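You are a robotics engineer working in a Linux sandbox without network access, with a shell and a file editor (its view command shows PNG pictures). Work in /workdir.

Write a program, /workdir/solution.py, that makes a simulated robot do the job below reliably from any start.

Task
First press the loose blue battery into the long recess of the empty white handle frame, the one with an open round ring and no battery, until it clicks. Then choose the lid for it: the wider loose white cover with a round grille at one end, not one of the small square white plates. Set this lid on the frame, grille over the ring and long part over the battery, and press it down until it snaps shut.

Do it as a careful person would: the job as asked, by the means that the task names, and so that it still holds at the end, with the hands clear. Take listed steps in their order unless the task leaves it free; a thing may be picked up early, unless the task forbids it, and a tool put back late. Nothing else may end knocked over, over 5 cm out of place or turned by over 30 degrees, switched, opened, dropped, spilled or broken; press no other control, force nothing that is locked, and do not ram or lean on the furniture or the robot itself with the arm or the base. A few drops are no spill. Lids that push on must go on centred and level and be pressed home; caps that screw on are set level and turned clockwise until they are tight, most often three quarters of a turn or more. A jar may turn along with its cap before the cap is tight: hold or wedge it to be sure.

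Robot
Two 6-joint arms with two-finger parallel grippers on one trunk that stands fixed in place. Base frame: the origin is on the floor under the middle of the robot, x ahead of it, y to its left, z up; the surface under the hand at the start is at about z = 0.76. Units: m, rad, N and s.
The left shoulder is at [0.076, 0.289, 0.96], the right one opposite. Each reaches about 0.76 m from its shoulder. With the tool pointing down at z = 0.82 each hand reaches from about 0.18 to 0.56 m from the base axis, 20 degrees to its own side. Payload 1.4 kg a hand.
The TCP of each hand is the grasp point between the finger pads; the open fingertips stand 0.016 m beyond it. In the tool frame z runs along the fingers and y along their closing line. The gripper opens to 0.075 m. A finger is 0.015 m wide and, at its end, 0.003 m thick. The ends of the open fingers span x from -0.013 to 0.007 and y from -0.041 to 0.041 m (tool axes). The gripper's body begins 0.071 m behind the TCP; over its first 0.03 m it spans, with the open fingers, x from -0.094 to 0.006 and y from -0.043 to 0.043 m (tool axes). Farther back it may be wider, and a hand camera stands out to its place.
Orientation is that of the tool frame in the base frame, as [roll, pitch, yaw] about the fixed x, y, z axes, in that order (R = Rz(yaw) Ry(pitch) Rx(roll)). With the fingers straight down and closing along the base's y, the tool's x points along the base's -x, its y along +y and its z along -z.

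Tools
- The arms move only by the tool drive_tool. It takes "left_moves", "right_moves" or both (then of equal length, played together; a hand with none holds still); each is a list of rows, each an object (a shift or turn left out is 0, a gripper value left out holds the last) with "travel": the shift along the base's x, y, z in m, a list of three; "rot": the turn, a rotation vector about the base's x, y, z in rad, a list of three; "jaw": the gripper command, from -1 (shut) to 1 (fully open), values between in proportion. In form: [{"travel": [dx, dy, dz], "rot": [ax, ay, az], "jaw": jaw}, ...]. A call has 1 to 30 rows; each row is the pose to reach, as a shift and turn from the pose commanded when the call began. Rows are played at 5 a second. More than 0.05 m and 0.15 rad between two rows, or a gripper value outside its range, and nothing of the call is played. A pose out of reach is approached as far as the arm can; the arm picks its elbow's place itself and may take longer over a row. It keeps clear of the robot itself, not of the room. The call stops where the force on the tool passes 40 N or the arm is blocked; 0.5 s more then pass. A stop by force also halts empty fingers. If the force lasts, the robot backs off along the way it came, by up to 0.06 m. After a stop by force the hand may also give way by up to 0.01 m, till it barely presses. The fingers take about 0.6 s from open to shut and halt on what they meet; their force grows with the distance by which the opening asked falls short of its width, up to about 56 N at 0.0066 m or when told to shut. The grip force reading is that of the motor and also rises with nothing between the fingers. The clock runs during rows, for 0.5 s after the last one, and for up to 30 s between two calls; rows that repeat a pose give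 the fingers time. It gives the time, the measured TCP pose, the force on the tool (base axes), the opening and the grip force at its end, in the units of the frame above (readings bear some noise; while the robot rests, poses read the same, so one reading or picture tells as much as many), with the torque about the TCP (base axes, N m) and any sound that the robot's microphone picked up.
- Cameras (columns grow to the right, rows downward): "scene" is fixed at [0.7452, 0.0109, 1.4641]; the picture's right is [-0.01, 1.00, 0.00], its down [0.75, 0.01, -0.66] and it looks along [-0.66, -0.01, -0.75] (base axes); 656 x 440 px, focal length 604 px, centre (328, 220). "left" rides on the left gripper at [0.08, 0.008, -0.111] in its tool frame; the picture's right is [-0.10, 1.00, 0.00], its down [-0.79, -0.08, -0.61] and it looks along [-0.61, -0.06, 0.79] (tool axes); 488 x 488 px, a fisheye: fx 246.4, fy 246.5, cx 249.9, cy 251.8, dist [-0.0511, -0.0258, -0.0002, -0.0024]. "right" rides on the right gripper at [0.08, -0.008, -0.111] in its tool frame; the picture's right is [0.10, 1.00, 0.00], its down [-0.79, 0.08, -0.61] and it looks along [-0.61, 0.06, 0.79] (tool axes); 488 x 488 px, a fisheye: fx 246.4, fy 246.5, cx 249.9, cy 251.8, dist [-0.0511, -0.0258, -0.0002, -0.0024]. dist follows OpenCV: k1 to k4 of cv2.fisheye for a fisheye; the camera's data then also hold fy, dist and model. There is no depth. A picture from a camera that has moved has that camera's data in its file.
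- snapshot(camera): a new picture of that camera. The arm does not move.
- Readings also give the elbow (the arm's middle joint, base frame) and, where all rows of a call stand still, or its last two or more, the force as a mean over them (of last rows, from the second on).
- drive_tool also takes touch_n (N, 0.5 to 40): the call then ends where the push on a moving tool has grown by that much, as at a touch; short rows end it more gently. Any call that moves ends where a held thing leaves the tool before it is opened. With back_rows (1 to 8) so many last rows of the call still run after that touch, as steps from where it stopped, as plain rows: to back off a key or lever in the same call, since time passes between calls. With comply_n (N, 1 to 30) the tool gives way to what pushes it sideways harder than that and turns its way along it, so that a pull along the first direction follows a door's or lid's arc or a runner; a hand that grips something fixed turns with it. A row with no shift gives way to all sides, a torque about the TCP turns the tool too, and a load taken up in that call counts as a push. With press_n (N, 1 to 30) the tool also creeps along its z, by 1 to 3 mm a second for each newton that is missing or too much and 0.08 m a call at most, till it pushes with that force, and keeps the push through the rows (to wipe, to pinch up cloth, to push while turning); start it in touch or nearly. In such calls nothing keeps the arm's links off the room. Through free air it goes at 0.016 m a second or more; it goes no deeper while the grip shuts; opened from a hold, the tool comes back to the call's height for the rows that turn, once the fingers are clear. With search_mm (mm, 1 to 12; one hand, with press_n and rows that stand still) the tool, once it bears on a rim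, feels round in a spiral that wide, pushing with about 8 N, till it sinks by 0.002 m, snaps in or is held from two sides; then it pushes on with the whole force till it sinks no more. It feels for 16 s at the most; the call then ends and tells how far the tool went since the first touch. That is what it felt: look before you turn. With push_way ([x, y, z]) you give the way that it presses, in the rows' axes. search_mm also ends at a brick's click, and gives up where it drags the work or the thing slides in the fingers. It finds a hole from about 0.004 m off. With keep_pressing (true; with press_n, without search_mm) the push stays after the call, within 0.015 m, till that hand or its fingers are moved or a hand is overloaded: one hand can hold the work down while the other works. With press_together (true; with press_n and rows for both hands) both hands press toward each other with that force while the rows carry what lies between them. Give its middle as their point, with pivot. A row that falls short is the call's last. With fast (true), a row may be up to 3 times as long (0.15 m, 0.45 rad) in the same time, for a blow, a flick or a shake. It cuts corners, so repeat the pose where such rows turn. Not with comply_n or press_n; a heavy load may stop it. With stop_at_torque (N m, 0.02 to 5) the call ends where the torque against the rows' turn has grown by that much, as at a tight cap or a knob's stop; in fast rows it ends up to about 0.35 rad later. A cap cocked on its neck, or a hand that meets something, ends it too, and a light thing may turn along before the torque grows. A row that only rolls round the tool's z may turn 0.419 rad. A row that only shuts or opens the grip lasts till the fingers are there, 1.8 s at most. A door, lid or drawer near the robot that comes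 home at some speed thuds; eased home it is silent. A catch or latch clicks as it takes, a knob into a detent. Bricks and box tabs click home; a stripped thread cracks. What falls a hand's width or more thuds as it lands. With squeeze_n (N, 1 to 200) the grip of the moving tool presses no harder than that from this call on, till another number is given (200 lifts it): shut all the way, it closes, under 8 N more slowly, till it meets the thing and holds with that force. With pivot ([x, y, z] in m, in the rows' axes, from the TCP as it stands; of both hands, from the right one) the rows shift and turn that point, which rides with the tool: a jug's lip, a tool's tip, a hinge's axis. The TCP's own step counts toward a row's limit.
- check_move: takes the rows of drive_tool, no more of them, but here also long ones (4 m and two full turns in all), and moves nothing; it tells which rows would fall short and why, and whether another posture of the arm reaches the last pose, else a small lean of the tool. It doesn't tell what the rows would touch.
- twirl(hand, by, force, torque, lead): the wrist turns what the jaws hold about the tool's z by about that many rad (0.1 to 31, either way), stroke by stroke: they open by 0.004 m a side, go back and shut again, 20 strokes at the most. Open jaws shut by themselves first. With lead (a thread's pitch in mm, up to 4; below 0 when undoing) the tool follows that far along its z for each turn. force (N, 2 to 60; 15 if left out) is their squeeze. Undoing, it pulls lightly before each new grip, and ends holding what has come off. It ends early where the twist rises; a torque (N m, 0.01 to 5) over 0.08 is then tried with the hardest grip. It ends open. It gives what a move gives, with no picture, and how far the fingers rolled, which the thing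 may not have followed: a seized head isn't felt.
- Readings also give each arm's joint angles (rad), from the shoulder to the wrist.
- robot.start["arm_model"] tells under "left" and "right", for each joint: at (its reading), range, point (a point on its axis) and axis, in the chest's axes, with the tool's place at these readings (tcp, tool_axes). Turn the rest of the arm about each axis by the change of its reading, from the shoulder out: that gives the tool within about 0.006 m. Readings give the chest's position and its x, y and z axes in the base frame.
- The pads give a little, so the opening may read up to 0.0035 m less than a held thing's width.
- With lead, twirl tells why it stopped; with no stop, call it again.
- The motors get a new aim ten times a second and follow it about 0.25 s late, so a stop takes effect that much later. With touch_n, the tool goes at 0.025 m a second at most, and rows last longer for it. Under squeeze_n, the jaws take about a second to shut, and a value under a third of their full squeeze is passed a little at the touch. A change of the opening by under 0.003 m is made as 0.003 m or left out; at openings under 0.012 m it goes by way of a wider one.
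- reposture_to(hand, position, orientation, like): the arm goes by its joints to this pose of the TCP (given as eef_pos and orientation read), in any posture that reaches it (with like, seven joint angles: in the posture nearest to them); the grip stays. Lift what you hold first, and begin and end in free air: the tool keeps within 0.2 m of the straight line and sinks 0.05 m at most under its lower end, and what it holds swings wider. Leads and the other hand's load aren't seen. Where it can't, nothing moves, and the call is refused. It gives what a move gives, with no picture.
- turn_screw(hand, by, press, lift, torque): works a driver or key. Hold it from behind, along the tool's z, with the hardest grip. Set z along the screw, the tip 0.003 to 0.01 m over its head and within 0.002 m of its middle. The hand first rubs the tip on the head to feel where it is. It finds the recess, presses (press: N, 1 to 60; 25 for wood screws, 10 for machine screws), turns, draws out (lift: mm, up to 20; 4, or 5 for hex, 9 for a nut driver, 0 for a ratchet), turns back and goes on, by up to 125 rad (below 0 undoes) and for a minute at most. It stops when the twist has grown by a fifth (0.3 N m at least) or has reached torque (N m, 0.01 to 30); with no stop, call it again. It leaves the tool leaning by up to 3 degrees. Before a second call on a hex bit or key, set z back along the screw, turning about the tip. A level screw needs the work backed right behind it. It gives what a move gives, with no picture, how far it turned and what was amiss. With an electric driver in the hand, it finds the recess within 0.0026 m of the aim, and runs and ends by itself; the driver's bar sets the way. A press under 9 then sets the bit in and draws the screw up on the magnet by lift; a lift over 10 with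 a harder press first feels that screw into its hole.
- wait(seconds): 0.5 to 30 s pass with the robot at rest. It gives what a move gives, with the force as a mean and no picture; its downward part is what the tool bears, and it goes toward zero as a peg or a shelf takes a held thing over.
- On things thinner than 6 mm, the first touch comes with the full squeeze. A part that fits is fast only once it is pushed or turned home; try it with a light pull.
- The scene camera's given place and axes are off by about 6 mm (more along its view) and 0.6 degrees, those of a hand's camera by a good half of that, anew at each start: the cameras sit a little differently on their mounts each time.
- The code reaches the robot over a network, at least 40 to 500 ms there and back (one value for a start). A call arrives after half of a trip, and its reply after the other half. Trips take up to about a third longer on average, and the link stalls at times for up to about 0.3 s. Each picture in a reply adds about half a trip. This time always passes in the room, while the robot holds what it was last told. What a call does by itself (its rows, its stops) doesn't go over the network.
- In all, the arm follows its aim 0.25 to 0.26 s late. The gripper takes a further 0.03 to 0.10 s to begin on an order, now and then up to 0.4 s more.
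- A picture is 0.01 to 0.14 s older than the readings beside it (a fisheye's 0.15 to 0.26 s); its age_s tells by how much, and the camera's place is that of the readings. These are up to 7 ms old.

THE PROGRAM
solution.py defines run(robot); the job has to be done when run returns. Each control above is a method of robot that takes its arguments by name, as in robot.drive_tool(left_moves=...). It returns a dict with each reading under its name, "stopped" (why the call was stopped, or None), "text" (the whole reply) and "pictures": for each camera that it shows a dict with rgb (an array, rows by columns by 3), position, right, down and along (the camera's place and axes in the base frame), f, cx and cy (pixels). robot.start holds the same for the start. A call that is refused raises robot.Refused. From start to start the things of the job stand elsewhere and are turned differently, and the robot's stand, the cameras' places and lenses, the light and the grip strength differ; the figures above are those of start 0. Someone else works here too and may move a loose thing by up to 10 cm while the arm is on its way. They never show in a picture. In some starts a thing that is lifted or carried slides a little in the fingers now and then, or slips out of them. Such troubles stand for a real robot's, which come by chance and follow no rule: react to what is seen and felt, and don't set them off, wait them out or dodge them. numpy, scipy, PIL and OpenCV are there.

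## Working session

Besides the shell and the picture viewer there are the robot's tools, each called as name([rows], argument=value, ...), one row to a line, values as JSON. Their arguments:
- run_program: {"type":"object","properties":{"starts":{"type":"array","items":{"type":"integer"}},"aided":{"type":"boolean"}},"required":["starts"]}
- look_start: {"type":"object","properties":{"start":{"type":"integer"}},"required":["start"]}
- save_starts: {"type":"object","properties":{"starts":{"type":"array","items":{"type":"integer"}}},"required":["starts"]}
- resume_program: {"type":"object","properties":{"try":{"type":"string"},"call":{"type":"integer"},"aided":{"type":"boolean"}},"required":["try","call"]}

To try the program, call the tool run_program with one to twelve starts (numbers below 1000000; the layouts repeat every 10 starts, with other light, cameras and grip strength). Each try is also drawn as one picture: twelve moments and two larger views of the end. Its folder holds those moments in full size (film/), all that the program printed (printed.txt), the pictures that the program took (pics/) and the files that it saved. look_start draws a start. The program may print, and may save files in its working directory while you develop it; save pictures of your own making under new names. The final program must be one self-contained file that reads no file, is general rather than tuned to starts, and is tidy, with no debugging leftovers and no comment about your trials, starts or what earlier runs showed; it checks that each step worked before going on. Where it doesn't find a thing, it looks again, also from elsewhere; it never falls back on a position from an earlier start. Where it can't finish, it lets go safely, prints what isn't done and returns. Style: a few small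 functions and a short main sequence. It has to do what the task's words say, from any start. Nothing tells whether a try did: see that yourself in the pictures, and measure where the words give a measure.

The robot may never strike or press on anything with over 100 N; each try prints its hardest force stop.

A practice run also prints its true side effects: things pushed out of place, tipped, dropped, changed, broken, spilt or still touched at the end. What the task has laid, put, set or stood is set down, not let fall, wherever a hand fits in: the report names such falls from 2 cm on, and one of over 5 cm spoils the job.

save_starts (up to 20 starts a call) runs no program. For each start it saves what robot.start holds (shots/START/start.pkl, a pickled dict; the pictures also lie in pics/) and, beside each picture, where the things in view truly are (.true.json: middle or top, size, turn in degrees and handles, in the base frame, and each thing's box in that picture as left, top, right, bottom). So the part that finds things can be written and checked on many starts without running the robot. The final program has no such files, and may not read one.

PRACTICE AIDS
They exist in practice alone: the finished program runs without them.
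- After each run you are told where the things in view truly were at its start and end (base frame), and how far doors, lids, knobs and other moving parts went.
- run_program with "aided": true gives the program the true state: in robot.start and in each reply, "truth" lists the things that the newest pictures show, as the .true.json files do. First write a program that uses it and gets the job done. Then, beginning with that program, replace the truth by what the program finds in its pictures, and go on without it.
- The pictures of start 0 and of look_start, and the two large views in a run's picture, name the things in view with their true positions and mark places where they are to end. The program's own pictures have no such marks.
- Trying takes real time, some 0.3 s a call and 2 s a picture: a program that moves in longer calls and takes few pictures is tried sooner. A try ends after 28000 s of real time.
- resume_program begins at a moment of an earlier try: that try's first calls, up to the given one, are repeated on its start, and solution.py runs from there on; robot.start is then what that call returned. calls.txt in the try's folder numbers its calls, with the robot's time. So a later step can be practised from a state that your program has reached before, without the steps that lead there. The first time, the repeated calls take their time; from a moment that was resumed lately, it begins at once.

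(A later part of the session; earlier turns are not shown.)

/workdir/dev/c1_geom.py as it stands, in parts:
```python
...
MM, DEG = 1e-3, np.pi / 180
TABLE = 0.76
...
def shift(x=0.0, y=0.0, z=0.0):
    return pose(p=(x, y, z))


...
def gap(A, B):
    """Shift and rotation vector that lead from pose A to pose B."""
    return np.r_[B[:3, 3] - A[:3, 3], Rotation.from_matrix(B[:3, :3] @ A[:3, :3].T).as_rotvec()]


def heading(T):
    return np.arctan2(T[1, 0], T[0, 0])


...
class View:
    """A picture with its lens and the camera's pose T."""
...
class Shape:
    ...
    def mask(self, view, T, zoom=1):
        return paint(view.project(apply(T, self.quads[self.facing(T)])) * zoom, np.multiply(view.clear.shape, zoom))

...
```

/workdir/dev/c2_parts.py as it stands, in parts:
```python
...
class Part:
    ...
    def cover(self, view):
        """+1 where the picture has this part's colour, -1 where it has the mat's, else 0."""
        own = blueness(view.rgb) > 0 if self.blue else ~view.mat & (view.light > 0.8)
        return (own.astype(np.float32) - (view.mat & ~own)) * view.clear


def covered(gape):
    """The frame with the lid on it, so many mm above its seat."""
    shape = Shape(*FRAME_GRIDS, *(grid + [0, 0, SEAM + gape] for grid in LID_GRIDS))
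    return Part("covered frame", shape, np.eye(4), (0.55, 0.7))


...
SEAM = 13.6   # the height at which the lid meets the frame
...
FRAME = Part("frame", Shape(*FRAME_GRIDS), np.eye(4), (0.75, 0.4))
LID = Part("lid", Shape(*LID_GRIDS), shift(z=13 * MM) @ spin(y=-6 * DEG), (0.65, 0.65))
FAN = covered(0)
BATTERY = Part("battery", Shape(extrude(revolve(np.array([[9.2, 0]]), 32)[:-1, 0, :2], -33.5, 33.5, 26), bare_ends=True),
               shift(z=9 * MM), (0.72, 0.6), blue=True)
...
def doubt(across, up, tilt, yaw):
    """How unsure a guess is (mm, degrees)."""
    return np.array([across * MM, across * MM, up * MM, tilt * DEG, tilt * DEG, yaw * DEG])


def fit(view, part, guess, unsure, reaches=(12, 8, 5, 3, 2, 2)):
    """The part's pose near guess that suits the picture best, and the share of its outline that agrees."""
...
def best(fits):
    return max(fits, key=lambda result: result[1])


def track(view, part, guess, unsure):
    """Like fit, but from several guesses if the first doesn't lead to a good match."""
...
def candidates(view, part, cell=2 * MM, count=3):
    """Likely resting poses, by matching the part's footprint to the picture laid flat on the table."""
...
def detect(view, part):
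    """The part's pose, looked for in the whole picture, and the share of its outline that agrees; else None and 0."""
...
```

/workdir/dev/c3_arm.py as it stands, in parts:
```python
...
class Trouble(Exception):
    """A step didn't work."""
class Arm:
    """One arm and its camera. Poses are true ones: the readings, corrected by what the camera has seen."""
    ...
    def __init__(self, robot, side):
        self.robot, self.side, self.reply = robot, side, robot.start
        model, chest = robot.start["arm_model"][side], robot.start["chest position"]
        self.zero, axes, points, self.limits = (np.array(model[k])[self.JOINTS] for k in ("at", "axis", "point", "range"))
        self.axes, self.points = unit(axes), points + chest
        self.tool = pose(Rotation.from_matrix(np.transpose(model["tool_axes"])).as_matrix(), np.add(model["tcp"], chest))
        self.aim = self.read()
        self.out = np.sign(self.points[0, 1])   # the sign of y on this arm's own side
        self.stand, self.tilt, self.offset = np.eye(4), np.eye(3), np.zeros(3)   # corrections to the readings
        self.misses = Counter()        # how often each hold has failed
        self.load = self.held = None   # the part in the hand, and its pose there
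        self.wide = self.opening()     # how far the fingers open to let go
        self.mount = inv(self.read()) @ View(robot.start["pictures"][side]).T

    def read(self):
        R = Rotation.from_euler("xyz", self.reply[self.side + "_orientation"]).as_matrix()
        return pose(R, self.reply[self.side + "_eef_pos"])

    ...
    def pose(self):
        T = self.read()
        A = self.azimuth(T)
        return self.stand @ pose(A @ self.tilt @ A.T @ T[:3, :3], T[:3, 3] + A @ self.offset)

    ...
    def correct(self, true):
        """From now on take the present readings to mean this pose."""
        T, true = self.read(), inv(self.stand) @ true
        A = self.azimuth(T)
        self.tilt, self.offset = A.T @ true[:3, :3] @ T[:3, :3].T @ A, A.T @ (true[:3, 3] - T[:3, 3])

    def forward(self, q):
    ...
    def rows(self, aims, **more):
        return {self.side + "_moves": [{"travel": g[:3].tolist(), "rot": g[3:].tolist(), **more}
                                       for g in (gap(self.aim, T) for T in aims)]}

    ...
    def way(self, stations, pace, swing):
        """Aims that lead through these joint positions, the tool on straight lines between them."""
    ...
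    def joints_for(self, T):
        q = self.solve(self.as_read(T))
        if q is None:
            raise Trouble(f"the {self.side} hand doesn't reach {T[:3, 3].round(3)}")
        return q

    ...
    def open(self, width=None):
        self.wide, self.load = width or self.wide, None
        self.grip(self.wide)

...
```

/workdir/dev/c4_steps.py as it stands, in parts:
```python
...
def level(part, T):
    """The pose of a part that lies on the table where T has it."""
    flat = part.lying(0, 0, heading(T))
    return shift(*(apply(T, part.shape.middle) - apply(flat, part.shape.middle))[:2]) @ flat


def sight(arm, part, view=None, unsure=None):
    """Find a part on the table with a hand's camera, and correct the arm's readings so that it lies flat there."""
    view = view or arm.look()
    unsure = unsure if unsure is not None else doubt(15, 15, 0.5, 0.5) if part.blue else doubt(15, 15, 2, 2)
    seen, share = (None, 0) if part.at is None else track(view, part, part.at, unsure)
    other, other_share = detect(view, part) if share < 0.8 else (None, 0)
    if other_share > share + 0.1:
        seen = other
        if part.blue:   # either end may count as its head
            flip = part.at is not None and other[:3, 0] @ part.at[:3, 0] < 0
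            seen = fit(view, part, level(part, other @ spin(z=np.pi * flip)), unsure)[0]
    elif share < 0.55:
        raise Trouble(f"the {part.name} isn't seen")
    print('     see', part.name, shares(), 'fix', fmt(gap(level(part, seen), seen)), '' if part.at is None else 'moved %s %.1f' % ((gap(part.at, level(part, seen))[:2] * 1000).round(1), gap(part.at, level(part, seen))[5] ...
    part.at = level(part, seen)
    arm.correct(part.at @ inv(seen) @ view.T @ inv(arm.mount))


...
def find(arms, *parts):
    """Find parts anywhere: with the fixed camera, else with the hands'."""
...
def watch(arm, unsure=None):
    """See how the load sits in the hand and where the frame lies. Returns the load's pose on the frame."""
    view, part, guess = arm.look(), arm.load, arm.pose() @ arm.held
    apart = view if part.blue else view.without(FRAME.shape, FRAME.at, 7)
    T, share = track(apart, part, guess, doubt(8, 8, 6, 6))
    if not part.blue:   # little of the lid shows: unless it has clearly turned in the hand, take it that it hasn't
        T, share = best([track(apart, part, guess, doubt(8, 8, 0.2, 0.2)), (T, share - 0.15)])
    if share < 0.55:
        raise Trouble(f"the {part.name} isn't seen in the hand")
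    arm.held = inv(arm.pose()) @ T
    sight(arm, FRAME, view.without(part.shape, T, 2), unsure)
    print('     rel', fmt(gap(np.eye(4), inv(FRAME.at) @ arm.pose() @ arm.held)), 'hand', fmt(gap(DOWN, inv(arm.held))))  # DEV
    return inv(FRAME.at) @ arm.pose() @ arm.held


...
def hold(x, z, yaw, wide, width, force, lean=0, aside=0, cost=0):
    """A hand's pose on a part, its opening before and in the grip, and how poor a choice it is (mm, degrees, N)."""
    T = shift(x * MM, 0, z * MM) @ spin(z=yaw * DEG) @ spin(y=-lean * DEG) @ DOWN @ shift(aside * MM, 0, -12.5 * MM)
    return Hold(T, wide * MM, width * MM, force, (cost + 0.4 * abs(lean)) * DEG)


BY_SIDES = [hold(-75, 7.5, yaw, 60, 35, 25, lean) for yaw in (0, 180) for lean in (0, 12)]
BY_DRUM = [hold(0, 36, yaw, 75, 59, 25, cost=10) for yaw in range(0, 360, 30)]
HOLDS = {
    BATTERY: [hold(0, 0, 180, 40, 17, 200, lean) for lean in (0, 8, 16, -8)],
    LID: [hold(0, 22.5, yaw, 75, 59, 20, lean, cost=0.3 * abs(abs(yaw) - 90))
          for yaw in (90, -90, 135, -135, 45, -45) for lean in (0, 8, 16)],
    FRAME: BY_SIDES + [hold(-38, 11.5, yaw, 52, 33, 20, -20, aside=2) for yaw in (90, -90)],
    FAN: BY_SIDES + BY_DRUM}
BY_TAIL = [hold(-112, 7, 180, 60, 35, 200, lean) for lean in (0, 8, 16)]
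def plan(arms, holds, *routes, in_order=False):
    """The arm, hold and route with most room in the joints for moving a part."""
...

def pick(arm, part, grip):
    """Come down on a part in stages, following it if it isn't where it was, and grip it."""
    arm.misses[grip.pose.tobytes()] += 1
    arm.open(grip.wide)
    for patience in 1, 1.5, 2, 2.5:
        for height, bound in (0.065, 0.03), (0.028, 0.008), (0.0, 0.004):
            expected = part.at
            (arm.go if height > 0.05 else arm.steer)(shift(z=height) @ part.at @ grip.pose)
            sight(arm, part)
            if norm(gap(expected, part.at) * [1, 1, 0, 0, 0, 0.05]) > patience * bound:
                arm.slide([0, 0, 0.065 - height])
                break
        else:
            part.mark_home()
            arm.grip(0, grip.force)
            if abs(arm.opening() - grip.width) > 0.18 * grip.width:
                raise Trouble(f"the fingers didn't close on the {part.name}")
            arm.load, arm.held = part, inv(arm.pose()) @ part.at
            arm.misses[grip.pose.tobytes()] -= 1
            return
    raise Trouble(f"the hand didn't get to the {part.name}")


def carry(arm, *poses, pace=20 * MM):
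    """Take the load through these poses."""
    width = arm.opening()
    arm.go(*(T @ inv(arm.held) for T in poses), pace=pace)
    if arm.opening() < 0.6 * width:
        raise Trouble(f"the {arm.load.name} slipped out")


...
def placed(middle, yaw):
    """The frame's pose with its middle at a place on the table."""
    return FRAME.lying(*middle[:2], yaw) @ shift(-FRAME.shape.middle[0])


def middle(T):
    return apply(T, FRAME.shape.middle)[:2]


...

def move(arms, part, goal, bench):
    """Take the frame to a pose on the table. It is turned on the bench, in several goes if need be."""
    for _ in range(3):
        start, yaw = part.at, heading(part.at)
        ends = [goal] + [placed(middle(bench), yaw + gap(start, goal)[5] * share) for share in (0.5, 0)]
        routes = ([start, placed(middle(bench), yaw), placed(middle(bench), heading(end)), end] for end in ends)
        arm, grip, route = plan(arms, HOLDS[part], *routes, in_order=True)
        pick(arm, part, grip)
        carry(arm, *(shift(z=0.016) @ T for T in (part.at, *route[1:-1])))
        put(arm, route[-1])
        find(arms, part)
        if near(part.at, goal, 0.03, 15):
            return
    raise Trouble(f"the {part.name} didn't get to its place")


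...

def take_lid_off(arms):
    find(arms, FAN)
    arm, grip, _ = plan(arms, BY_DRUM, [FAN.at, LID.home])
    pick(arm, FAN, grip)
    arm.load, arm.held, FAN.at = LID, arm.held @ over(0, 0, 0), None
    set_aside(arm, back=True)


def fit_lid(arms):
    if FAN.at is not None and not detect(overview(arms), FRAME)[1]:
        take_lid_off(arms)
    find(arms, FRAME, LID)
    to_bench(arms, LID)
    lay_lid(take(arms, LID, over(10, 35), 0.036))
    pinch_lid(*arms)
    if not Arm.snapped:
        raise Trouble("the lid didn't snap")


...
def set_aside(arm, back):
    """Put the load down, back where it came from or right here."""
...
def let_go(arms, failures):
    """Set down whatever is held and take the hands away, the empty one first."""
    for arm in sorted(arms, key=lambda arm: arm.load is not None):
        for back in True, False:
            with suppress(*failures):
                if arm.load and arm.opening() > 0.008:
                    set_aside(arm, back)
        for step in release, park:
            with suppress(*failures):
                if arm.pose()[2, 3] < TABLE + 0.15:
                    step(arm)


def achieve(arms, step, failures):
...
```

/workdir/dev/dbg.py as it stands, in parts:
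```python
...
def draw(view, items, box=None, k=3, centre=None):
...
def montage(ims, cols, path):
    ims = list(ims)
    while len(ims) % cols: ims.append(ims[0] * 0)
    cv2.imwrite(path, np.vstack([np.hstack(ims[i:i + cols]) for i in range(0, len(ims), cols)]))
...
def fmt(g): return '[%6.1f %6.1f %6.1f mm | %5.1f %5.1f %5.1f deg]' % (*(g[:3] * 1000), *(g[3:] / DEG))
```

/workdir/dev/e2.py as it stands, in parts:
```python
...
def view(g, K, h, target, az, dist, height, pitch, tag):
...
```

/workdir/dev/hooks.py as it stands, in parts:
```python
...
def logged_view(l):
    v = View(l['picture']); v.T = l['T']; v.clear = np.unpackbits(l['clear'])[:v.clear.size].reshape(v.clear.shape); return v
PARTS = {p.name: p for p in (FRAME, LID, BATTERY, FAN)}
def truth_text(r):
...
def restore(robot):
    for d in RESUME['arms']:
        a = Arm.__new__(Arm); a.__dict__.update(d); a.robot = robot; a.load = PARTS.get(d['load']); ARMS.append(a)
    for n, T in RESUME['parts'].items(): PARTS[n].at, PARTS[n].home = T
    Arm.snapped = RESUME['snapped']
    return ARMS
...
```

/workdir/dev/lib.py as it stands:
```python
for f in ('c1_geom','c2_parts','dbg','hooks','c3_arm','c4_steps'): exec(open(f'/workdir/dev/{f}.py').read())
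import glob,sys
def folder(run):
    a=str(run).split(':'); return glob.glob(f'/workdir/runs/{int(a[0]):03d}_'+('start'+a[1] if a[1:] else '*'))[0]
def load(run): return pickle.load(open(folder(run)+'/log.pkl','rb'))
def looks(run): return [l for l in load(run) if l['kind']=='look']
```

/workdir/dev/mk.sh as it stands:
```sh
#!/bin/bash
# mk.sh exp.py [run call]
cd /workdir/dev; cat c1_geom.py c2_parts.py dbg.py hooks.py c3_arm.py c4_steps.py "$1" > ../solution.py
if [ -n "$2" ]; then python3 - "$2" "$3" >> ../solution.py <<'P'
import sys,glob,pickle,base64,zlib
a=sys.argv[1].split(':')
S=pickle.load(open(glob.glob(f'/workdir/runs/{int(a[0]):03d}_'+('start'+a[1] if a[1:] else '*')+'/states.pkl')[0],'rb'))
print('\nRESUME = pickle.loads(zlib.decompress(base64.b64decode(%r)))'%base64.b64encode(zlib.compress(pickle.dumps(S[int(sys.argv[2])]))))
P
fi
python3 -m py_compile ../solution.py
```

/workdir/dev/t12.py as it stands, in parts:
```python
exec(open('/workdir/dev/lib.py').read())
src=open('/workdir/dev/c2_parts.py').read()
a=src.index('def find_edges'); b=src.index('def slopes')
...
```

View /workdir/pics/m0.png

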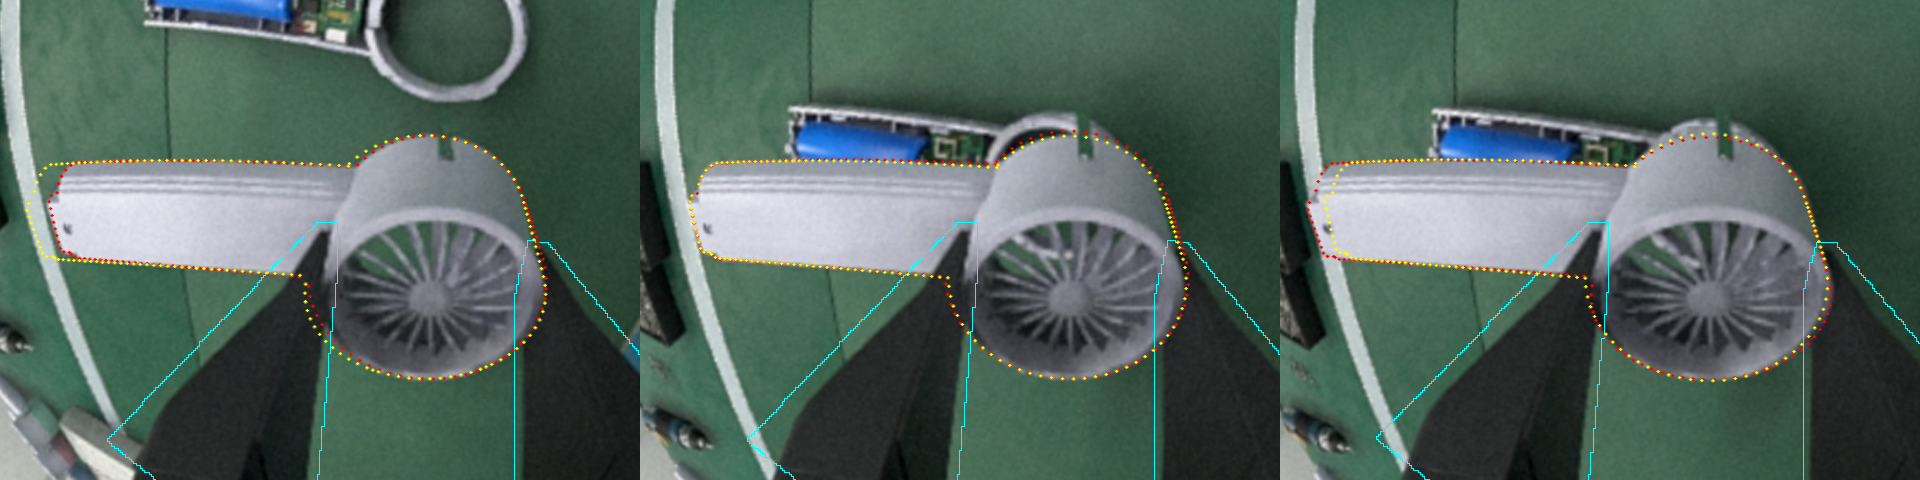

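```bash
cd /workdir; cat > dev/t27.py <<'E'
exec(open('/workdir/dev/lib.py').read())
for d in sorted(glob.glob('runs/06[045]_*'))+sorted(glob.glob('runs/05[5-9]_*')):
    try: S=pickle.load(open(d+'/states.pkl','rb'))
    except Exception: continue
    o=''
    for k in (0,1):
        A=[s['arms'][k] for s in S.values() if len(s['arms'])==2]
        if not A: continue
        t=np.array([Rotation.from_matrix(a['tilt']).as_rotvec()/DEG for a in A]); f=np.array([a['offset']*1000 for a in A])
        o+=' | tilt %4.1f yaw %4.1f xy %4.1f z %5.1f..%5.1f'%(norm(t[:,:2],axis=1).max(),abs(t[:,2]).max(),norm(f[:,:2],axis=1).max(),f[:,2].min(),f[:,2].max())
    print(d[5:],o)
E
python3 dev/t27.py | head -34; ls runs/065_start48/pics | grep scene.png | tr '\n' ' '
```

```text
060_start18  | tilt  5.3 yaw  0.2 xy 10.5 z -23.3..  7.8 | tilt  5.6 yaw  1.1 xy 11.4 z  -4.7..  1.3
060_start22  | tilt  5.0 yaw  0.1 xy  6.3 z  -4.5.. 10.6 | tilt  3.7 yaw  0.3 xy  4.9 z  -1.1..  1.8
060_start23  | tilt  2.7 yaw  0.1 xy  2.5 z  -5.9..  7.1 | tilt  4.4 yaw  0.2 xy  5.9 z  -0.7..  2.9
060_start31  | tilt  5.0 yaw  0.1 xy  5.5 z  -5.1..  9.1 | tilt  4.0 yaw  0.1 xy  4.0 z  -7.5..  0.0
060_start36  | tilt  5.5 yaw  0.1 xy  6.4 z  -5.5..  9.5 | tilt  2.9 yaw  0.2 xy  5.8 z -11.2..  1.0
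060_start37  | tilt  3.4 yaw  0.2 xy  3.6 z  -6.8..  5.3 | tilt  5.0 yaw  0.2 xy  5.4 z   0.0..  5.5
060_start39  | tilt  4.5 yaw  0.1 xy  5.3 z  -1.4..  9.3 | tilt  3.0 yaw  0.3 xy  3.7 z  -0.8..  1.8
060_start4  | tilt  4.9 yaw  0.1 xy  6.2 z  -8.0..  6.1 | tilt  5.3 yaw  0.2 xy  7.7 z  -4.5..  0.0
064_start40  | tilt  6.3 yaw  0.4 xy  8.0 z  -6.3..  6.7 | tilt  2.8 yaw  0.1 xy  3.8 z  -2.3..  1.3
064_start41  | tilt  7.1 yaw  0.2 xy  7.0 z  -7.7..  8.5 | tilt  3.7 yaw  0.1 xy  3.4 z -10.1..  0.0
064_start42  | tilt  0.0 yaw  0.0 xy  0.0 z   0.0..  0.0 | tilt  0.0 yaw  0.0 xy  0.0 z   0.0..  0.0
064_start43  | tilt  4.2 yaw  0.1 xy 11.6 z  -6.0..  3.6 | tilt  4.7 yaw  0.3 xy  7.6 z  -6.5..  1.7
064_start44  | tilt  4.7 yaw  0.1 xy  5.4 z  -8.4..  6.7 | tilt  5.2 yaw  0.3 xy  7.3 z  -5.5..  0.0
064_start45  | tilt  4.0 yaw  0.2 xy  4.3 z  -4.5..  8.6 | tilt  3.5 yaw  0.3 xy  4.5 z  -1.6..  1.0
064_start46  | tilt  3.2 yaw  0.1 xy  4.7 z  -2.3..  8.0 | tilt  2.2 yaw  0.2 xy  2.8 z  -2.8..  1.0
064_start47  | tilt  3.9 yaw  0.2 xy  4.2 z -16.4..  5.4 | tilt  5.2 yaw  0.2 xy  5.8 z   0.0..  3.8
065_start41  | tilt  7.1 yaw  0.2 xy  8.3 z  -7.0..  4.7 | tilt  3.5 yaw  0.2 xy  4.7 z  -9.8..  0.0
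065_start42  | tilt  3.1 yaw  0.0 xy  6.6 z  -3.2..  0.0 | tilt  0.7 yaw  0.0 xy  1.4 z  -2.6..  0.0
065_start48  | tilt 14.2 yaw  0.1 xy 27.0 z -40.7..  7.6 | tilt  5.3 yaw  0.6 xy  9.5 z  -5.2.. 24.3
065_start49  | tilt  5.7 yaw  0.1 xy  7.0 z  -5.0..  8.6 | tilt  2.9 yaw  0.2 xy  4.7 z  -0.6..  1.7
065_start50  | tilt  6.7 yaw  0.2 xy  9.1 z  -8.7..  4.2 | tilt  2.4 yaw  0.3 xy  6.0 z  -4.0..  0.0
065_start51  | tilt  8.6 yaw  0.3 xy  8.6 z  -9.6..  4.2 | tilt  4.8 yaw  0.4 xy  7.0 z  -8.6..  0.0
055_start12  | tilt  7.2 yaw  0.2 xy  6.1 z  -4.5.. 12.6 | tilt  4.9 yaw  0.6 xy 11.9 z  -7.8..  7.5
055_start16  | tilt  3.4 yaw  0.1 xy  3.6 z  -5.8..  9.0 | tilt  3.0 yaw  0.2 xy  3.9 z  -5.6..  1.0
055_start18  | tilt  4.9 yaw  0.1 xy  5.6 z  -6.2..  7.2 | tilt  5.7 yaw  0.4 xy  9.7 z  -6.7..  8.0
055_start19  | tilt  4.9 yaw  0.1 xy  6.2 z  -4.6..  8.8 | tilt  3.0 yaw  0.3 xy  4.0 z  -0.8..  7.6
055_start23  | tilt  2.5 yaw  0.1 xy  2.5 z  -6.0..  6.9 | tilt  4.5 yaw  0.4 xy  5.7 z  -2.1..  4.4
055_start27  | tilt  3.9 yaw  0.1 xy  3.7 z  -7.2..  5.4 | tilt  5.3 yaw  0.2 xy  7.1 z   0.0..  8.2
056_start12  | tilt  4.9 yaw  0.1 xy  4.5 z   3.1..  3.1 | tilt  1.3 yaw  0.0 xy  2.5 z   7.5..  7.5
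057_start12  | tilt  4.9 yaw  0.1 xy  4.5 z   3.1..  3.1 | tilt  3.0 yaw  0.1 xy  4.9 z  -2.3..  7.1
058_start16  | tilt  3.3 yaw  0.1 xy  3.3 z   0.4..  2.1 | tilt  1.6 yaw  0.2 xy  1.7 z  -4.6..  0.2
059_start18  | tilt  5.1 yaw  0.7 xy  7.6 z  -6.3..  7.7 | tilt  7.3 yaw  0.4 xy 13.0 z  -7.3..  4.7
059_start19  | tilt  5.6 yaw  0.1 xy  5.7 z  -4.7..  9.6 | tilt  2.2 yaw  0.2 xy  2.8 z   0.0..  3.3
059_start20  | tilt  5.6 yaw  0.1 xy  5.4 z  -6.3..  5.2 | tilt  2.6 yaw  0.1 xy  2.9 z  -2.0..  4.9
000_scene.png 005_scene.png 014_scene.png 015_scene.png 035_scene.png 080_scene.png 148_scene.png 149_scene.png 167_scene.png 207_scene.png 208_scene.png 237_scene.png 238_scene.png 253_scene.png 254_scene.png 287_scene.png 294_scene.png 
```

```bash
cd /workdir; cat > dev/e36.py <<'E'


def main(robot):
    arms = restore(robot)
    import re
    for arm in arms:
        for name, grips in (('sides', [(x, yaw, lean, hold(x, 7.5, yaw, 60, 35, 25, lean)) for x in (-75,) for yaw in (0, 180) for lean in (0, 12, 24)]),
                            ('cross', [(-38, yaw, lean, hold(-38, 11.5, yaw, 52, 33, 20, lean, aside=2)) for yaw in (90, -90) for lean in (-30, -20, -10, 0, 10, 20)])):
            for x, yaw, lean, grip in grips:
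                poses = [T @ grip.pose for T in (shift(z=0.065) @ FRAME.at, FRAME.at)]
                room = min(map(arm.room, poses)) / DEG
                text = ''
                if room > 0:
                    aims = arm.way([arm.joints_for(shift(z=-8 * MM) @ T) for T in poses], 1.0, 0.8)
                    text = robot.check_move(**arm.rows(aims[-30:]))["text"]
                    text = str(len(aims)) + ' ' + (text if 'fall short' in text else 'ok')
                print(arm.side, name, yaw, lean, round(room), text[:200].replace('\n', ' '))
E
bash dev/mk.sh e36.py 65:42 13
```

```text
(no output)
```

resume_program(try="065_start42", call=13)

```text
start 42: the program ran to its end; ended at 21 s after 27 calls; force stops 0; side effects: none; picture: runs/066_start42/film.png
truly, at the start (base frame, m): handle frame middle [0.217, -0.07, 0.771], turned 9.0 degrees; rear shell middle [0.387, -0.15, 0.779], turned 90.0 degrees; battery cell middle [0.335, 0.22, 0.769], turned 90.0 degrees; fan rotor middle [0.588, -0.372, 0.793], turned to 0.0 degrees (shut 0.0, open 360.0); motor housing middle [0.588, -0.372, 0.773], turned -135.0 degrees; screw tray middle [0.619, 0.078, 0.773], turned 94.0 degrees; screw tray middle [0.638, 0.165, 0.773], turned 96.0 degrees
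truly, at the end (base frame, m): handle frame middle [0.217, -0.07, 0.771], turned 9.0 degrees; battery cell middle [0.335, 0.22, 0.769], turned 90.0 degrees; vane wheel middle [0.438, 0.52, 0.783], turned to 0.0 degrees (shut 0.0, open 360.0); rear shell middle [0.387, -0.15, 0.779], turned 90.0 degrees; air speed tester middle [0.497, 0.558, 0.778], turned 90.0 degrees; fan rotor middle [0.588, -0.372, 0.793], turned to 0.0 degrees (shut 0.0, open 360.0); motor housing middle [0.588, -0.372, 0.773], turned -135.0 degrees; driver bit middle [0.623, 0.365, 0.778], turned to 0.0 degrees (shut 0.0, open 360.0); cell charger plug middle [0.438, 0.71, 0.83], turned 90.0 degrees; cooling plate middle [0.669, -0.401, 0.762], turned 82.0 degrees; screw tray middle [0.638, 0.165, 0.773], turned 96.0 degrees; driver lever middle [0.719, 0.397, 0.802], turned to -0.0 degrees (shut 0.0, open 7.0); cell charger cord middle [0.484, 0.75, 0.769]
truly, parts that move: fan rotor turns from 0 (shut) to 360 (open) degrees: 0 at the start, 0 to 0 on the way, 0 at the end; vane wheel turns from 0 (shut) to 360 (open) degrees: 0 at the start, 0 to 0 on the way, 0 at the end; driver bit turns from 0 (shut) to 360 (open) degrees: 0 at the start, 0 to 0 on the way, 0 at the end; driver lever turns from 0 (shut) to 7 (open) degrees: -0 at the start, -0 to -0 on the way, -0 at the end
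```

```bash
cd /workdir; grep -v " -57 $" runs/066*/out.txt
```

```text
left sides 180 0 18 4 left hand would fall short: row 4 (row 4: the arm would meet the robot's body; short by 0.044 m and 0.0 rad; no clear posture reaches the last pose from here; it does with the tool turned by [-0.052
left sides 180 12 25 4 left hand would fall short: row 4 (row 4: the arm would meet the robot's body; short by 0.05 m and 0.0 rad; no clear posture reaches the last pose from here; it does with the tool turned by [-0.052,
left sides 180 24 25 4 left hand would fall short: row 4 (row 4: the arm would meet the robot's body; short by 0.056 m and 0.0 rad; no clear posture reaches the last pose from here; it does with the tool turned by [-0.052
left cross 90 -30 25 5 left hand would fall short: row 4, 5 (row 4: the arm would meet the robot's body; short by 0.068 m and 0.436 rad; no clear posture reaches the last pose from here)
left cross 90 -20 25 5 left hand would fall short: row 4, 5 (row 4: the arm would meet the robot's body; short by 0.034 m and 0.209 rad; no clear posture reaches the last pose from here)
left cross 90 -10 25 5 left hand would fall short: row 5 (row 5: the arm would meet the robot's body; short by 0.061 m and 0.0 rad; no clear posture reaches the last pose from here)
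left cross 90 0 22 5 left hand would fall short: row 5 (row 5: the arm would meet the robot's body; short by 0.048 m and 0.0 rad; no clear posture reaches the last pose from here; it does with the tool turned by [-0.087
left cross 90 10 17 5 left hand would fall short: row 5 (row 5: the arm would meet the robot's body; short by 0.033 m and 0.0 rad; no clear posture reaches the last pose from here)
left cross 90 20 11 5 left hand would fall short: row 5 (row 5: the arm would meet the robot's body; short by 0.014 m and 0.0 rad; no clear posture reaches the last pose from here; it does with the tool turned by [-0.052
left cross -90 -30 14 3 ok
left cross -90 -20 20 4 ok
left cross -90 -10 25 4 ok
left cross -90 0 25 4 ok
left cross -90 10 25 4 ok
left cross -90 20 25 4 left hand would fall short: row 4 (row 4: the arm would meet the robot's body; short by 0.013 m and 0.0 rad; no clear posture reaches the last pose from here; it does with the tool turned by [-0.209
right sides 0 0 25 4 right hand would fall short: row 3, 4 (row 3: the arm would meet the robot's body; short by 0.004 m and 0.017 rad; no clear posture reaches the last pose from here; it does with the tool turned by [
right sides 0 12 25 4 right hand would fall short: row 4 (row 4: the arm would meet the robot's body; short by 0.06 m and 0.0 rad; no clear posture reaches the last pose from here; it does with the tool turned by [-0.087
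right sides 0 24 25 4 right hand would fall short: row 4 (row 4: the arm would meet the robot's body; short by 0.048 m and 0.0 rad; no clear posture reaches the last pose from here; it does with the tool turned by [-0.03
right cross 90 -30 9 6 right hand would fall short: row 5, 6 (row 5: the arm would meet the robot's body; short by 0.062 m and 5.323 rad; no clear posture reaches the last pose from here)
right cross 90 -20 4 6 right hand would fall short: row 5, 6 (row 5: joint 6 at its end (1 is at the shoulder); short by 0.021 m and 1.676 rad; no clear posture reaches the last pose from here)
right cross -90 -30 15 3 ok
right cross -90 -20 23 3 ok
right cross -90 -10 25 3 ok
right cross -90 0 25 3 ok
right cross -90 10 25 3 ok
right cross -90 20 25 3 right hand would fall short: row 3 (row 3: the arm would meet the robot's body; short by 0.015 m and 0.0 rad; no clear posture reaches the last pose from here; it does with the tool turned by [-0.20
```

```bash
cd /workdir; cat > dev/t28.py <<'E'
exec(open('/workdir/dev/lib.py').read())
import types
st=pickle.load(open(sorted(glob.glob('shots/*/start.pkl'))[0],'rb'))
rb=types.SimpleNamespace(start=st)
L,R=Arm(rb,'left'),Arm(rb,'right')
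g=HOLDS[FRAME][-1]
for yaw in (98,140,180):
  for x in (.26,.29,.32,.35,.38):
    print(yaw,x,[[round(min(A.room(shift(z=z)@placed((x,y),yaw*DEG)@g.pose) for z in (0,.04))/DEG) for y in (-.04,0,.04)] for A in (L,R)], 'sides',[[round(max(min(A.room(shift(z=z)@placed((x,y),yaw*DEG)@h.pose) for z in (0,.065)) for h in BY_SIDES)/DEG) for y in (-.04,0,.04)] for A in (L,R)])
E
python3 dev/t28.py; grep -h "plan\|find frame" runs/060_start22/out.txt | head -6
```

```text
98 0.26 [[23, 25, 25], [21, 17, 10]] sides [[25, 25, 25], [25, 25, 25]]
98 0.29 [[18, 22, 25], [16, 11, 3]] sides [[25, 25, 25], [25, 25, 25]]
98 0.32 [[12, 17, 20], [11, 4, -57]] sides [[25, 25, 25], [25, 25, 25]]
98 0.35 [[3, 10, 14], [4, -57, -57]] sides [[25, 25, 25], [25, 25, 25]]
98 0.38 [[-57, -57, 7], [-57, -57, -57]] sides [[25, 25, 25], [25, 25, 25]]
140 0.26 [[23, 25, 25], [14, 7, -57]] sides [[25, 25, 25], [25, 25, 25]]
140 0.29 [[25, 25, 25], [10, 2, -57]] sides [[25, 25, 25], [25, 25, 25]]
140 0.32 [[25, 25, 25], [5, -57, -57]] sides [[25, 25, 25], [25, 25, 25]]
140 0.35 [[25, 25, 25], [-57, -57, -57]] sides [[25, 25, 25], [25, 25, 25]]
140 0.38 [[25, 25, 25], [-57, -57, -57]] sides [[25, 25, 25], [25, 25, 23]]
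180 0.26 [[-57, -57, -57], [21, 14, 4]] sides [[25, 25, 25], [25, 25, 25]]
180 0.29 [[-57, -57, -57], [19, 11, -57]] sides [[25, 25, 25], [25, 25, 25]]
180 0.32 [[-57, -57, -57], [16, 8, -57]] sides [[25, 25, 25], [25, 25, 25]]
180 0.35 [[-57, -57, -57], [13, 4, -57]] sides [[25, 25, 25], [25, 25, 25]]
180 0.38 [[-57, -57, -57], [9, -57, -57]] sides [[25, 25, 25], [25, 25, 25]]
   find frame [(1.0, 0.71), (0.48, 0.3), (0.1, 0.49)] [ 0.214 -0.023]
   plan left cost -21 [ -75.0   -0.0   20.0 mm |   0.0   0.0 180.0 deg]
   find frame [(0.95, 0.61), (0.1, 0.49), (0.22, 0.75)] [0.303 0.003]
   plan left cost -19 [   3.4   -0.0   12.0 mm |  25.1  -0.0 178.2 deg]
   find frame [(0.96, 0.55), (0.11, 0.49), (0.24, 0.75)] [0.311 0.   ]
   plan right cost -25 [  -0.0    0.0   35.0 mm |   0.0   0.0 -90.0 deg]
```

```bash
cd /workdir; python3 - <<'E'
s=open('dev/c4_steps.py').read()
old=s[s.index("def move(arms"):s.index("        pick(arm, part, grip)\n        carry(arm, *(shift(z=0.016)")]
new='''def move(arms, part, goal, bench):
    """Take the frame to a pose on the table. It is turned on the bench, in several goes if need be."""
    for _ in range(4):
        start, yaw = part.at, heading(part.at)
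        unturned, half, turned = (placed(middle(bench), yaw + gap(start, goal)[5] * share) for share in (0, 0.5, 1))
        nearer = placed((middle(start) + middle(bench)) / 2, yaw)
        routes = [start, unturned, turned, goal], [start, unturned, half], [start, unturned], [start, nearer]
        arm, grip, route = plan(arms, HOLDS[part], *routes, in_order=True)
'''
s=s.replace(old,new)
# in-hand candidates
s=s.replace('''        T, share = best([track(apart, part, guess, doubt(8, 8, 0.2, 0.2)), (T, share - 0.15)])
''','''        unturned = [track(apart, part, arm.pose() @ held, doubt(8, 8, 0.2, 0.2)) for held in (arm.held, arm.taken)]
        T, share = best(unturned + [(T, share - 0.15)])
''')
s=s.replace('''            arm.load, arm.held = part, inv(arm.pose()) @ part.at
''','''            arm.load, arm.held = part, inv(arm.pose()) @ part.at
            arm.taken = arm.held
''')
s=s.replace('''    part.at = level(part, seen)
    arm.correct(part.at @ inv(seen) @ view.T @ inv(arm.mount))
''','''    arm.correct(level(part, seen) @ inv(seen) @ view.T @ inv(arm.mount))
    part.at = level(part, seen)
''')
s=s.replace("    elif share < 0.55:\n        raise Trouble(f\"the {part.name} isn't seen\")","    elif share < min(part.least[0] - 0.05, 0.55):\n        raise Trouble(f\"the {part.name} isn't seen\")")
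old=s[s.index("def take_lid_off"):s.index("def fit_lid")]
new='''def take_lid_off(arms):
    find(arms, LAID)
    arm, grip, _ = plan(arms, HOLDS[LAID], [LAID.at, LID.home])
    pick(arm, LAID, grip)
    arm.load, FAN.at = LID, None
    set_aside(arm, back=True)


'''
s=s.replace(old,new)
s=s.replace('''BY_DRUM = [hold(0, 36, yaw, 75, 59, 25, cost=10) for yaw in range(0, 360, 30)]
''','')
s=s.replace("    FAN: BY_SIDES + BY_DRUM}","    LAID: [hold(0, 22.5, yaw, 75, 59, 25) for yaw in range(0, 360, 30)],\n    FAN: BY_SIDES + [hold(0, 36, yaw, 75, 59, 25, cost=10) for yaw in range(0, 360, 30)]}")
s=s.replace('''                if arm.pose()[2, 3] < TABLE + 0.15:
                    step(arm)
''','''                if arm.pose()[2, 3] < TABLE + 0.15:
                    step(arm)
        arm.correct(arm.stand @ arm.read())
''')
open('dev/c4_steps.py','w').write(s)
s=open('dev/c3_arm.py').read()
s=s.replace('''        self.tilt, self.offset = A.T @ true[:3, :3] @ T[:3, :3].T @ A, A.T @ (true[:3, 3] - T[:3, 3])
''','''        if abs(gap(T, true)[2]) > 22 * MM or norm(gap(T, true)[3:]) > 12 * DEG:
            raise Trouble(f"what the {self.side} hand sees doesn't fit its readings")
        self.tilt, self.offset = A.T @ true[:3, :3] @ T[:3, :3].T @ A, A.T @ (true[:3, 3] - T[:3, 3])
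''')
s=s.replace("        self.load = self.held = None   # the part in the hand, and its pose there\n","        self.load = self.held = self.taken = None   # the part in the hand, and its pose there: now and when gripped\n")
open('dev/c3_arm.py','w').write(s)
s=open('dev/c2_parts.py').read()
s=s.replace("FAN = covered(0)\n","LAID = Part(\"lid on the frame\", LID.shape, shift(z=(SEAM + 3) * MM), (0.45, 0.65))\nFAN = covered(0)\n")
open('dev/c2_parts.py','w').write(s)
s=open('dev/hooks.py').read().replace("(FRAME, LID, BATTERY, FAN)","(FRAME, LID, BATTERY, FAN, LAID)"); open('dev/hooks.py','w').write(s)
E
cat > dev/t29.py <<'E'
exec(open('/workdir/dev/lib.py').read())
from PIL import Image
ims=[]
def note(*a,**k): pass
for run,idx in (('65:48',(29,30,31,39,44,45,46,47)),):
    L=looks(run)
    for i in idx:
        l=L[i]; v=logged_view(l); T0=v.T@l['fits'][-1][1]
        g=level(LAID,T0)
        T,s=track(v,LAID,g,doubt(15,15,2,2)); T2,s2=detect(v,LAID)
        print(i,'fan %.2f laid %.2f det %.2f'%(l['fits'][-1][2],s,s2),fmt(gap(level(LAID,T),T)),detect.log[-3:]); detect.log.clear()
        im=draw(v,[(LAID,T)],k=1.5)[:480,130:610].copy(); ims.append(im)
montage(ims,4,'pics/m0.png')
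for run,ks in (('65:48',(148,167,207,237,253)),('65:49',(14,))):
  d=folder(run)
  for f in sorted(glob.glob(d+'/pics/*_scene.png')):
    j=json.load(open(f[:-4]+'.json')); j['rgb']=np.array(Image.open(f).convert('RGB')); v=View(j)
    o=''
    for p in (FRAME,FAN,LAID):
        T,s=detect(v,p); o+=' | %s %.2f %s'%(p.name[:5],s,'' if T is None else (T[:3,3]*1000).round()); 
    print(f[-13:],o)
E
python3 dev/t29.py
```

```text
29 fan 0.87 laid 0.85 det 0.85 [  -0.6    1.0    2.4 mm |   3.2   2.1  -0.1 deg] [(0.85, 0.94), (0.19, 0.51), (0.34, 0.14)]
30 fan 0.79 laid 0.86 det 0.85 [  -0.1    0.2   -5.6 mm |   0.6   0.2  -0.0 deg] [(0.85, 0.91), (0.33, 0.57), (0.35, 0.66)]
31 fan 0.77 laid 0.80 det 0.81 [   0.1   -0.5   -3.9 mm |  -1.6  -0.2  -0.0 deg] [(0.81, 0.89), (0.13, 0.34), (0.43, 0.18)]
39 fan 0.54 laid 0.65 det 0.63 [   0.6    0.0   -2.0 mm |   0.1  -1.8   0.0 deg] [(0.63, 0.85), (0.33, -0.1), (0.34, 0.14)]
44 fan 0.55 laid 0.63 det 0.58 [  -0.2    0.1    0.9 mm |   0.3   0.7  -0.0 deg] [(0.58, 0.85), (0.37, 0.78), (0.26, -0.26)]
45 fan 0.63 laid 0.65 det 0.63 [  -0.2    0.2    0.8 mm |   0.7   0.6  -0.0 deg] [(0.63, 0.69), (0.3, -0.33), (0.22, -0.38)]
46 fan 0.71 laid 0.71 det 0.49 [  -0.3    0.2    1.3 mm |   0.5   1.0  -0.0 deg] [(0.33, -0.13), (0.22, -0.29), (0.49, 0.78)]
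47 fan 0.53 laid 0.61 det 0.58 [   0.1   -0.3   -1.2 mm |  -1.1  -0.5  -0.0 deg] [(0.58, 0.81), (0.28, 0.74), (0.27, -0.25)]
000_scene.png  | frame 0.95 [328.  93. 765.] | cover 0.97 [ 397. -153.  759.] | lid o 0.95 [ 403. -151.  784.]
005_scene.png  | frame 0.95 [328.  92. 765.] | cover 0.98 [ 398. -153.  758.] | lid o 0.95 [ 403. -151.  784.]
014_scene.png  | frame 0.95 [328.  93. 765.] | cover 0.97 [ 397. -153.  758.] | lid o 0.95 [ 403. -151.  783.]
015_scene.png  | frame 0.94 [328.  93. 765.] | cover 0.97 [ 397. -153.  758.] | lid o 0.95 [ 403. -151.  783.]
035_scene.png  | frame 0.92 [307.  -3. 768.] | cover 0.97 [ 396. -153.  757.] | lid o 0.95 [ 403. -151.  783.]
080_scene.png  | frame 0.94 [310.  -4. 768.] | cover 0.98 [ 397. -153.  758.] | lid o 0.93 [ 402. -151.  782.]
148_scene.png  | frame 0.00  | cover 0.74 [314.  -6. 768.] | lid o 0.76 [322.  -6. 795.]
149_scene.png  | frame 0.00  | cover 0.75 [314.  -6. 769.] | lid o 0.77 [322.  -6. 794.]
167_scene.png  | frame 0.95 [304.   3. 767.] | cover 0.97 [ 397. -158.  764.] | lid o 0.94 [ 398. -157.  783.]
207_scene.png  | frame 0.00  | cover 0.00  | lid o 0.00 
208_scene.png  | frame 0.00  | cover 0.00  | lid o 0.00 
237_scene.png  | frame 0.00  | cover 0.00  | lid o 0.00 
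238_scene.png  | frame 0.00  | cover 0.00  | lid o 0.00 
253_scene.png  | frame 0.00  | cover 0.00  | lid o 0.00 
254_scene.png  | frame 0.00  | cover 0.00  | lid o 0.00 
287_scene.png  | frame 0.00  | cover 0.00  | lid o 0.00 
294_scene.png  | frame 0.00  | cover 0.00  | lid o 0.00 
000_scene.png  | frame 0.94 [306.  37. 764.] | cover 0.77 [ 324. -206.  752.] | lid o 0.93 [ 339. -195.  781.]
006_scene.png  | frame 0.96 [306.  37. 764.] | cover 0.81 [ 324. -206.  752.] | lid o 0.94 [ 340. -194.  781.]
015_scene.png  | frame 0.94 [306.  37. 764.] | cover 0.79 [ 324. -206.  752.] | lid o 0.94 [ 339. -194.  781.]
016_scene.png  | frame 0.97 [306.  37. 764.] | cover 0.79 [ 324. -206.  752.] | lid o 0.93 [ 340. -194.  782.]
037_scene.png  | frame 0.94 [302.  -0. 767.] | cover 0.77 [ 324. -206.  752.] | lid o 0.93 [ 339. -194.  781.]
085_scene.png  | frame 0.95 [303.  -0. 765.] | cover 0.79 [ 324. -206.  752.] | lid o 0.93 [ 339. -194.  781.]
147_scene.png  | frame 0.00  | cover 0.95 [304.   3. 769.] | lid o 0.77 [316.   7. 795.]
165_scene.png  | frame 0.00  | cover 0.89 [303.  37. 764.] | lid o 0.54 [311.  39. 787.]
166_scene.png  | frame 0.00  | cover 0.91 [303.  37. 764.] | lid o 0.56 [312.  39. 787.]
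```

View /workdir/pics/m0.png

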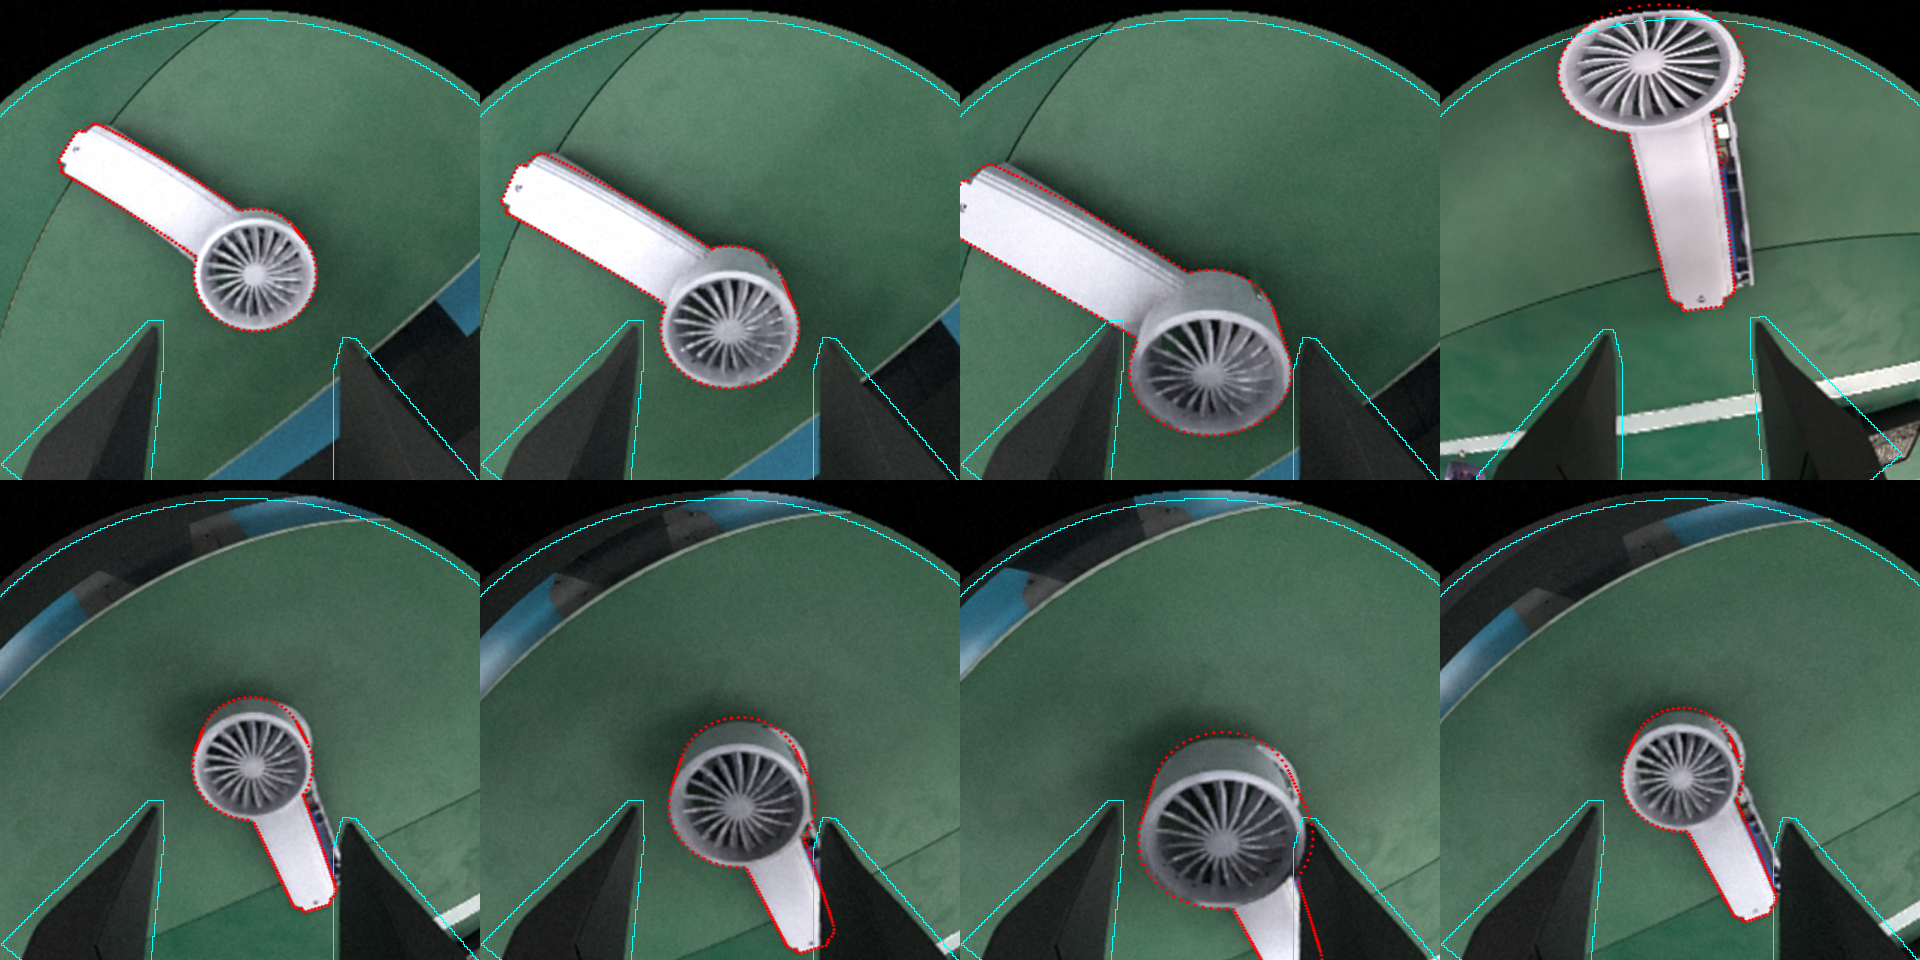

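```bash
cd /workdir; cat > dev/t30.py <<'E'
exec(open('/workdir/dev/lib.py').read())
from PIL import Image
def note(*a,**k): pass
ims=[]
for f in sys.argv[1:]:
    j=json.load(open(f[:-4]+'.json')); j['rgb']=np.array(Image.open(f).convert('RGB')); v=View(j)
    for p in (LAID,FAN):
        items=[]
        for g in candidates(v,p):
            T,s=fit(v,p,g,doubt(20,20,4,4),(12,10,8,5,3,2)); body=p.shape.mask(v,inv(v.T)@T)
            print(p.name,(g[:3,3]*1000).round(),round(heading(g)/DEG),'->',(T[:3,3]*1000).round(),'%.2f %.2f'%(s,(p.cover(v)*body).sum()/body.sum())); items.append((p,T))
        ims.append(draw(v,items,k=1.4))
montage(ims,2,'pics/m0.png')
E
python3 dev/t30.py runs/065_start48/pics/207_scene.png
```

```text
lid on the frame [598. 404. 777.] 88 -> [589. 410. 764.] 0.15 0.20
lid on the frame [600. 306. 777.] 88 -> [590. 308. 762.] 0.17 0.19
lid on the frame [600. 304. 777.] -88 -> [587. 303. 775.] 0.28 0.18
covered frame [594. 410. 760.] 88 -> [586. 418. 768.] 0.26 0.13
covered frame [594. 340. 760.] 88 -> [586. 352. 766.] 0.25 0.13
covered frame [594. 310. 760.] -88 -> [581. 298. 758.] 0.22 0.14
```

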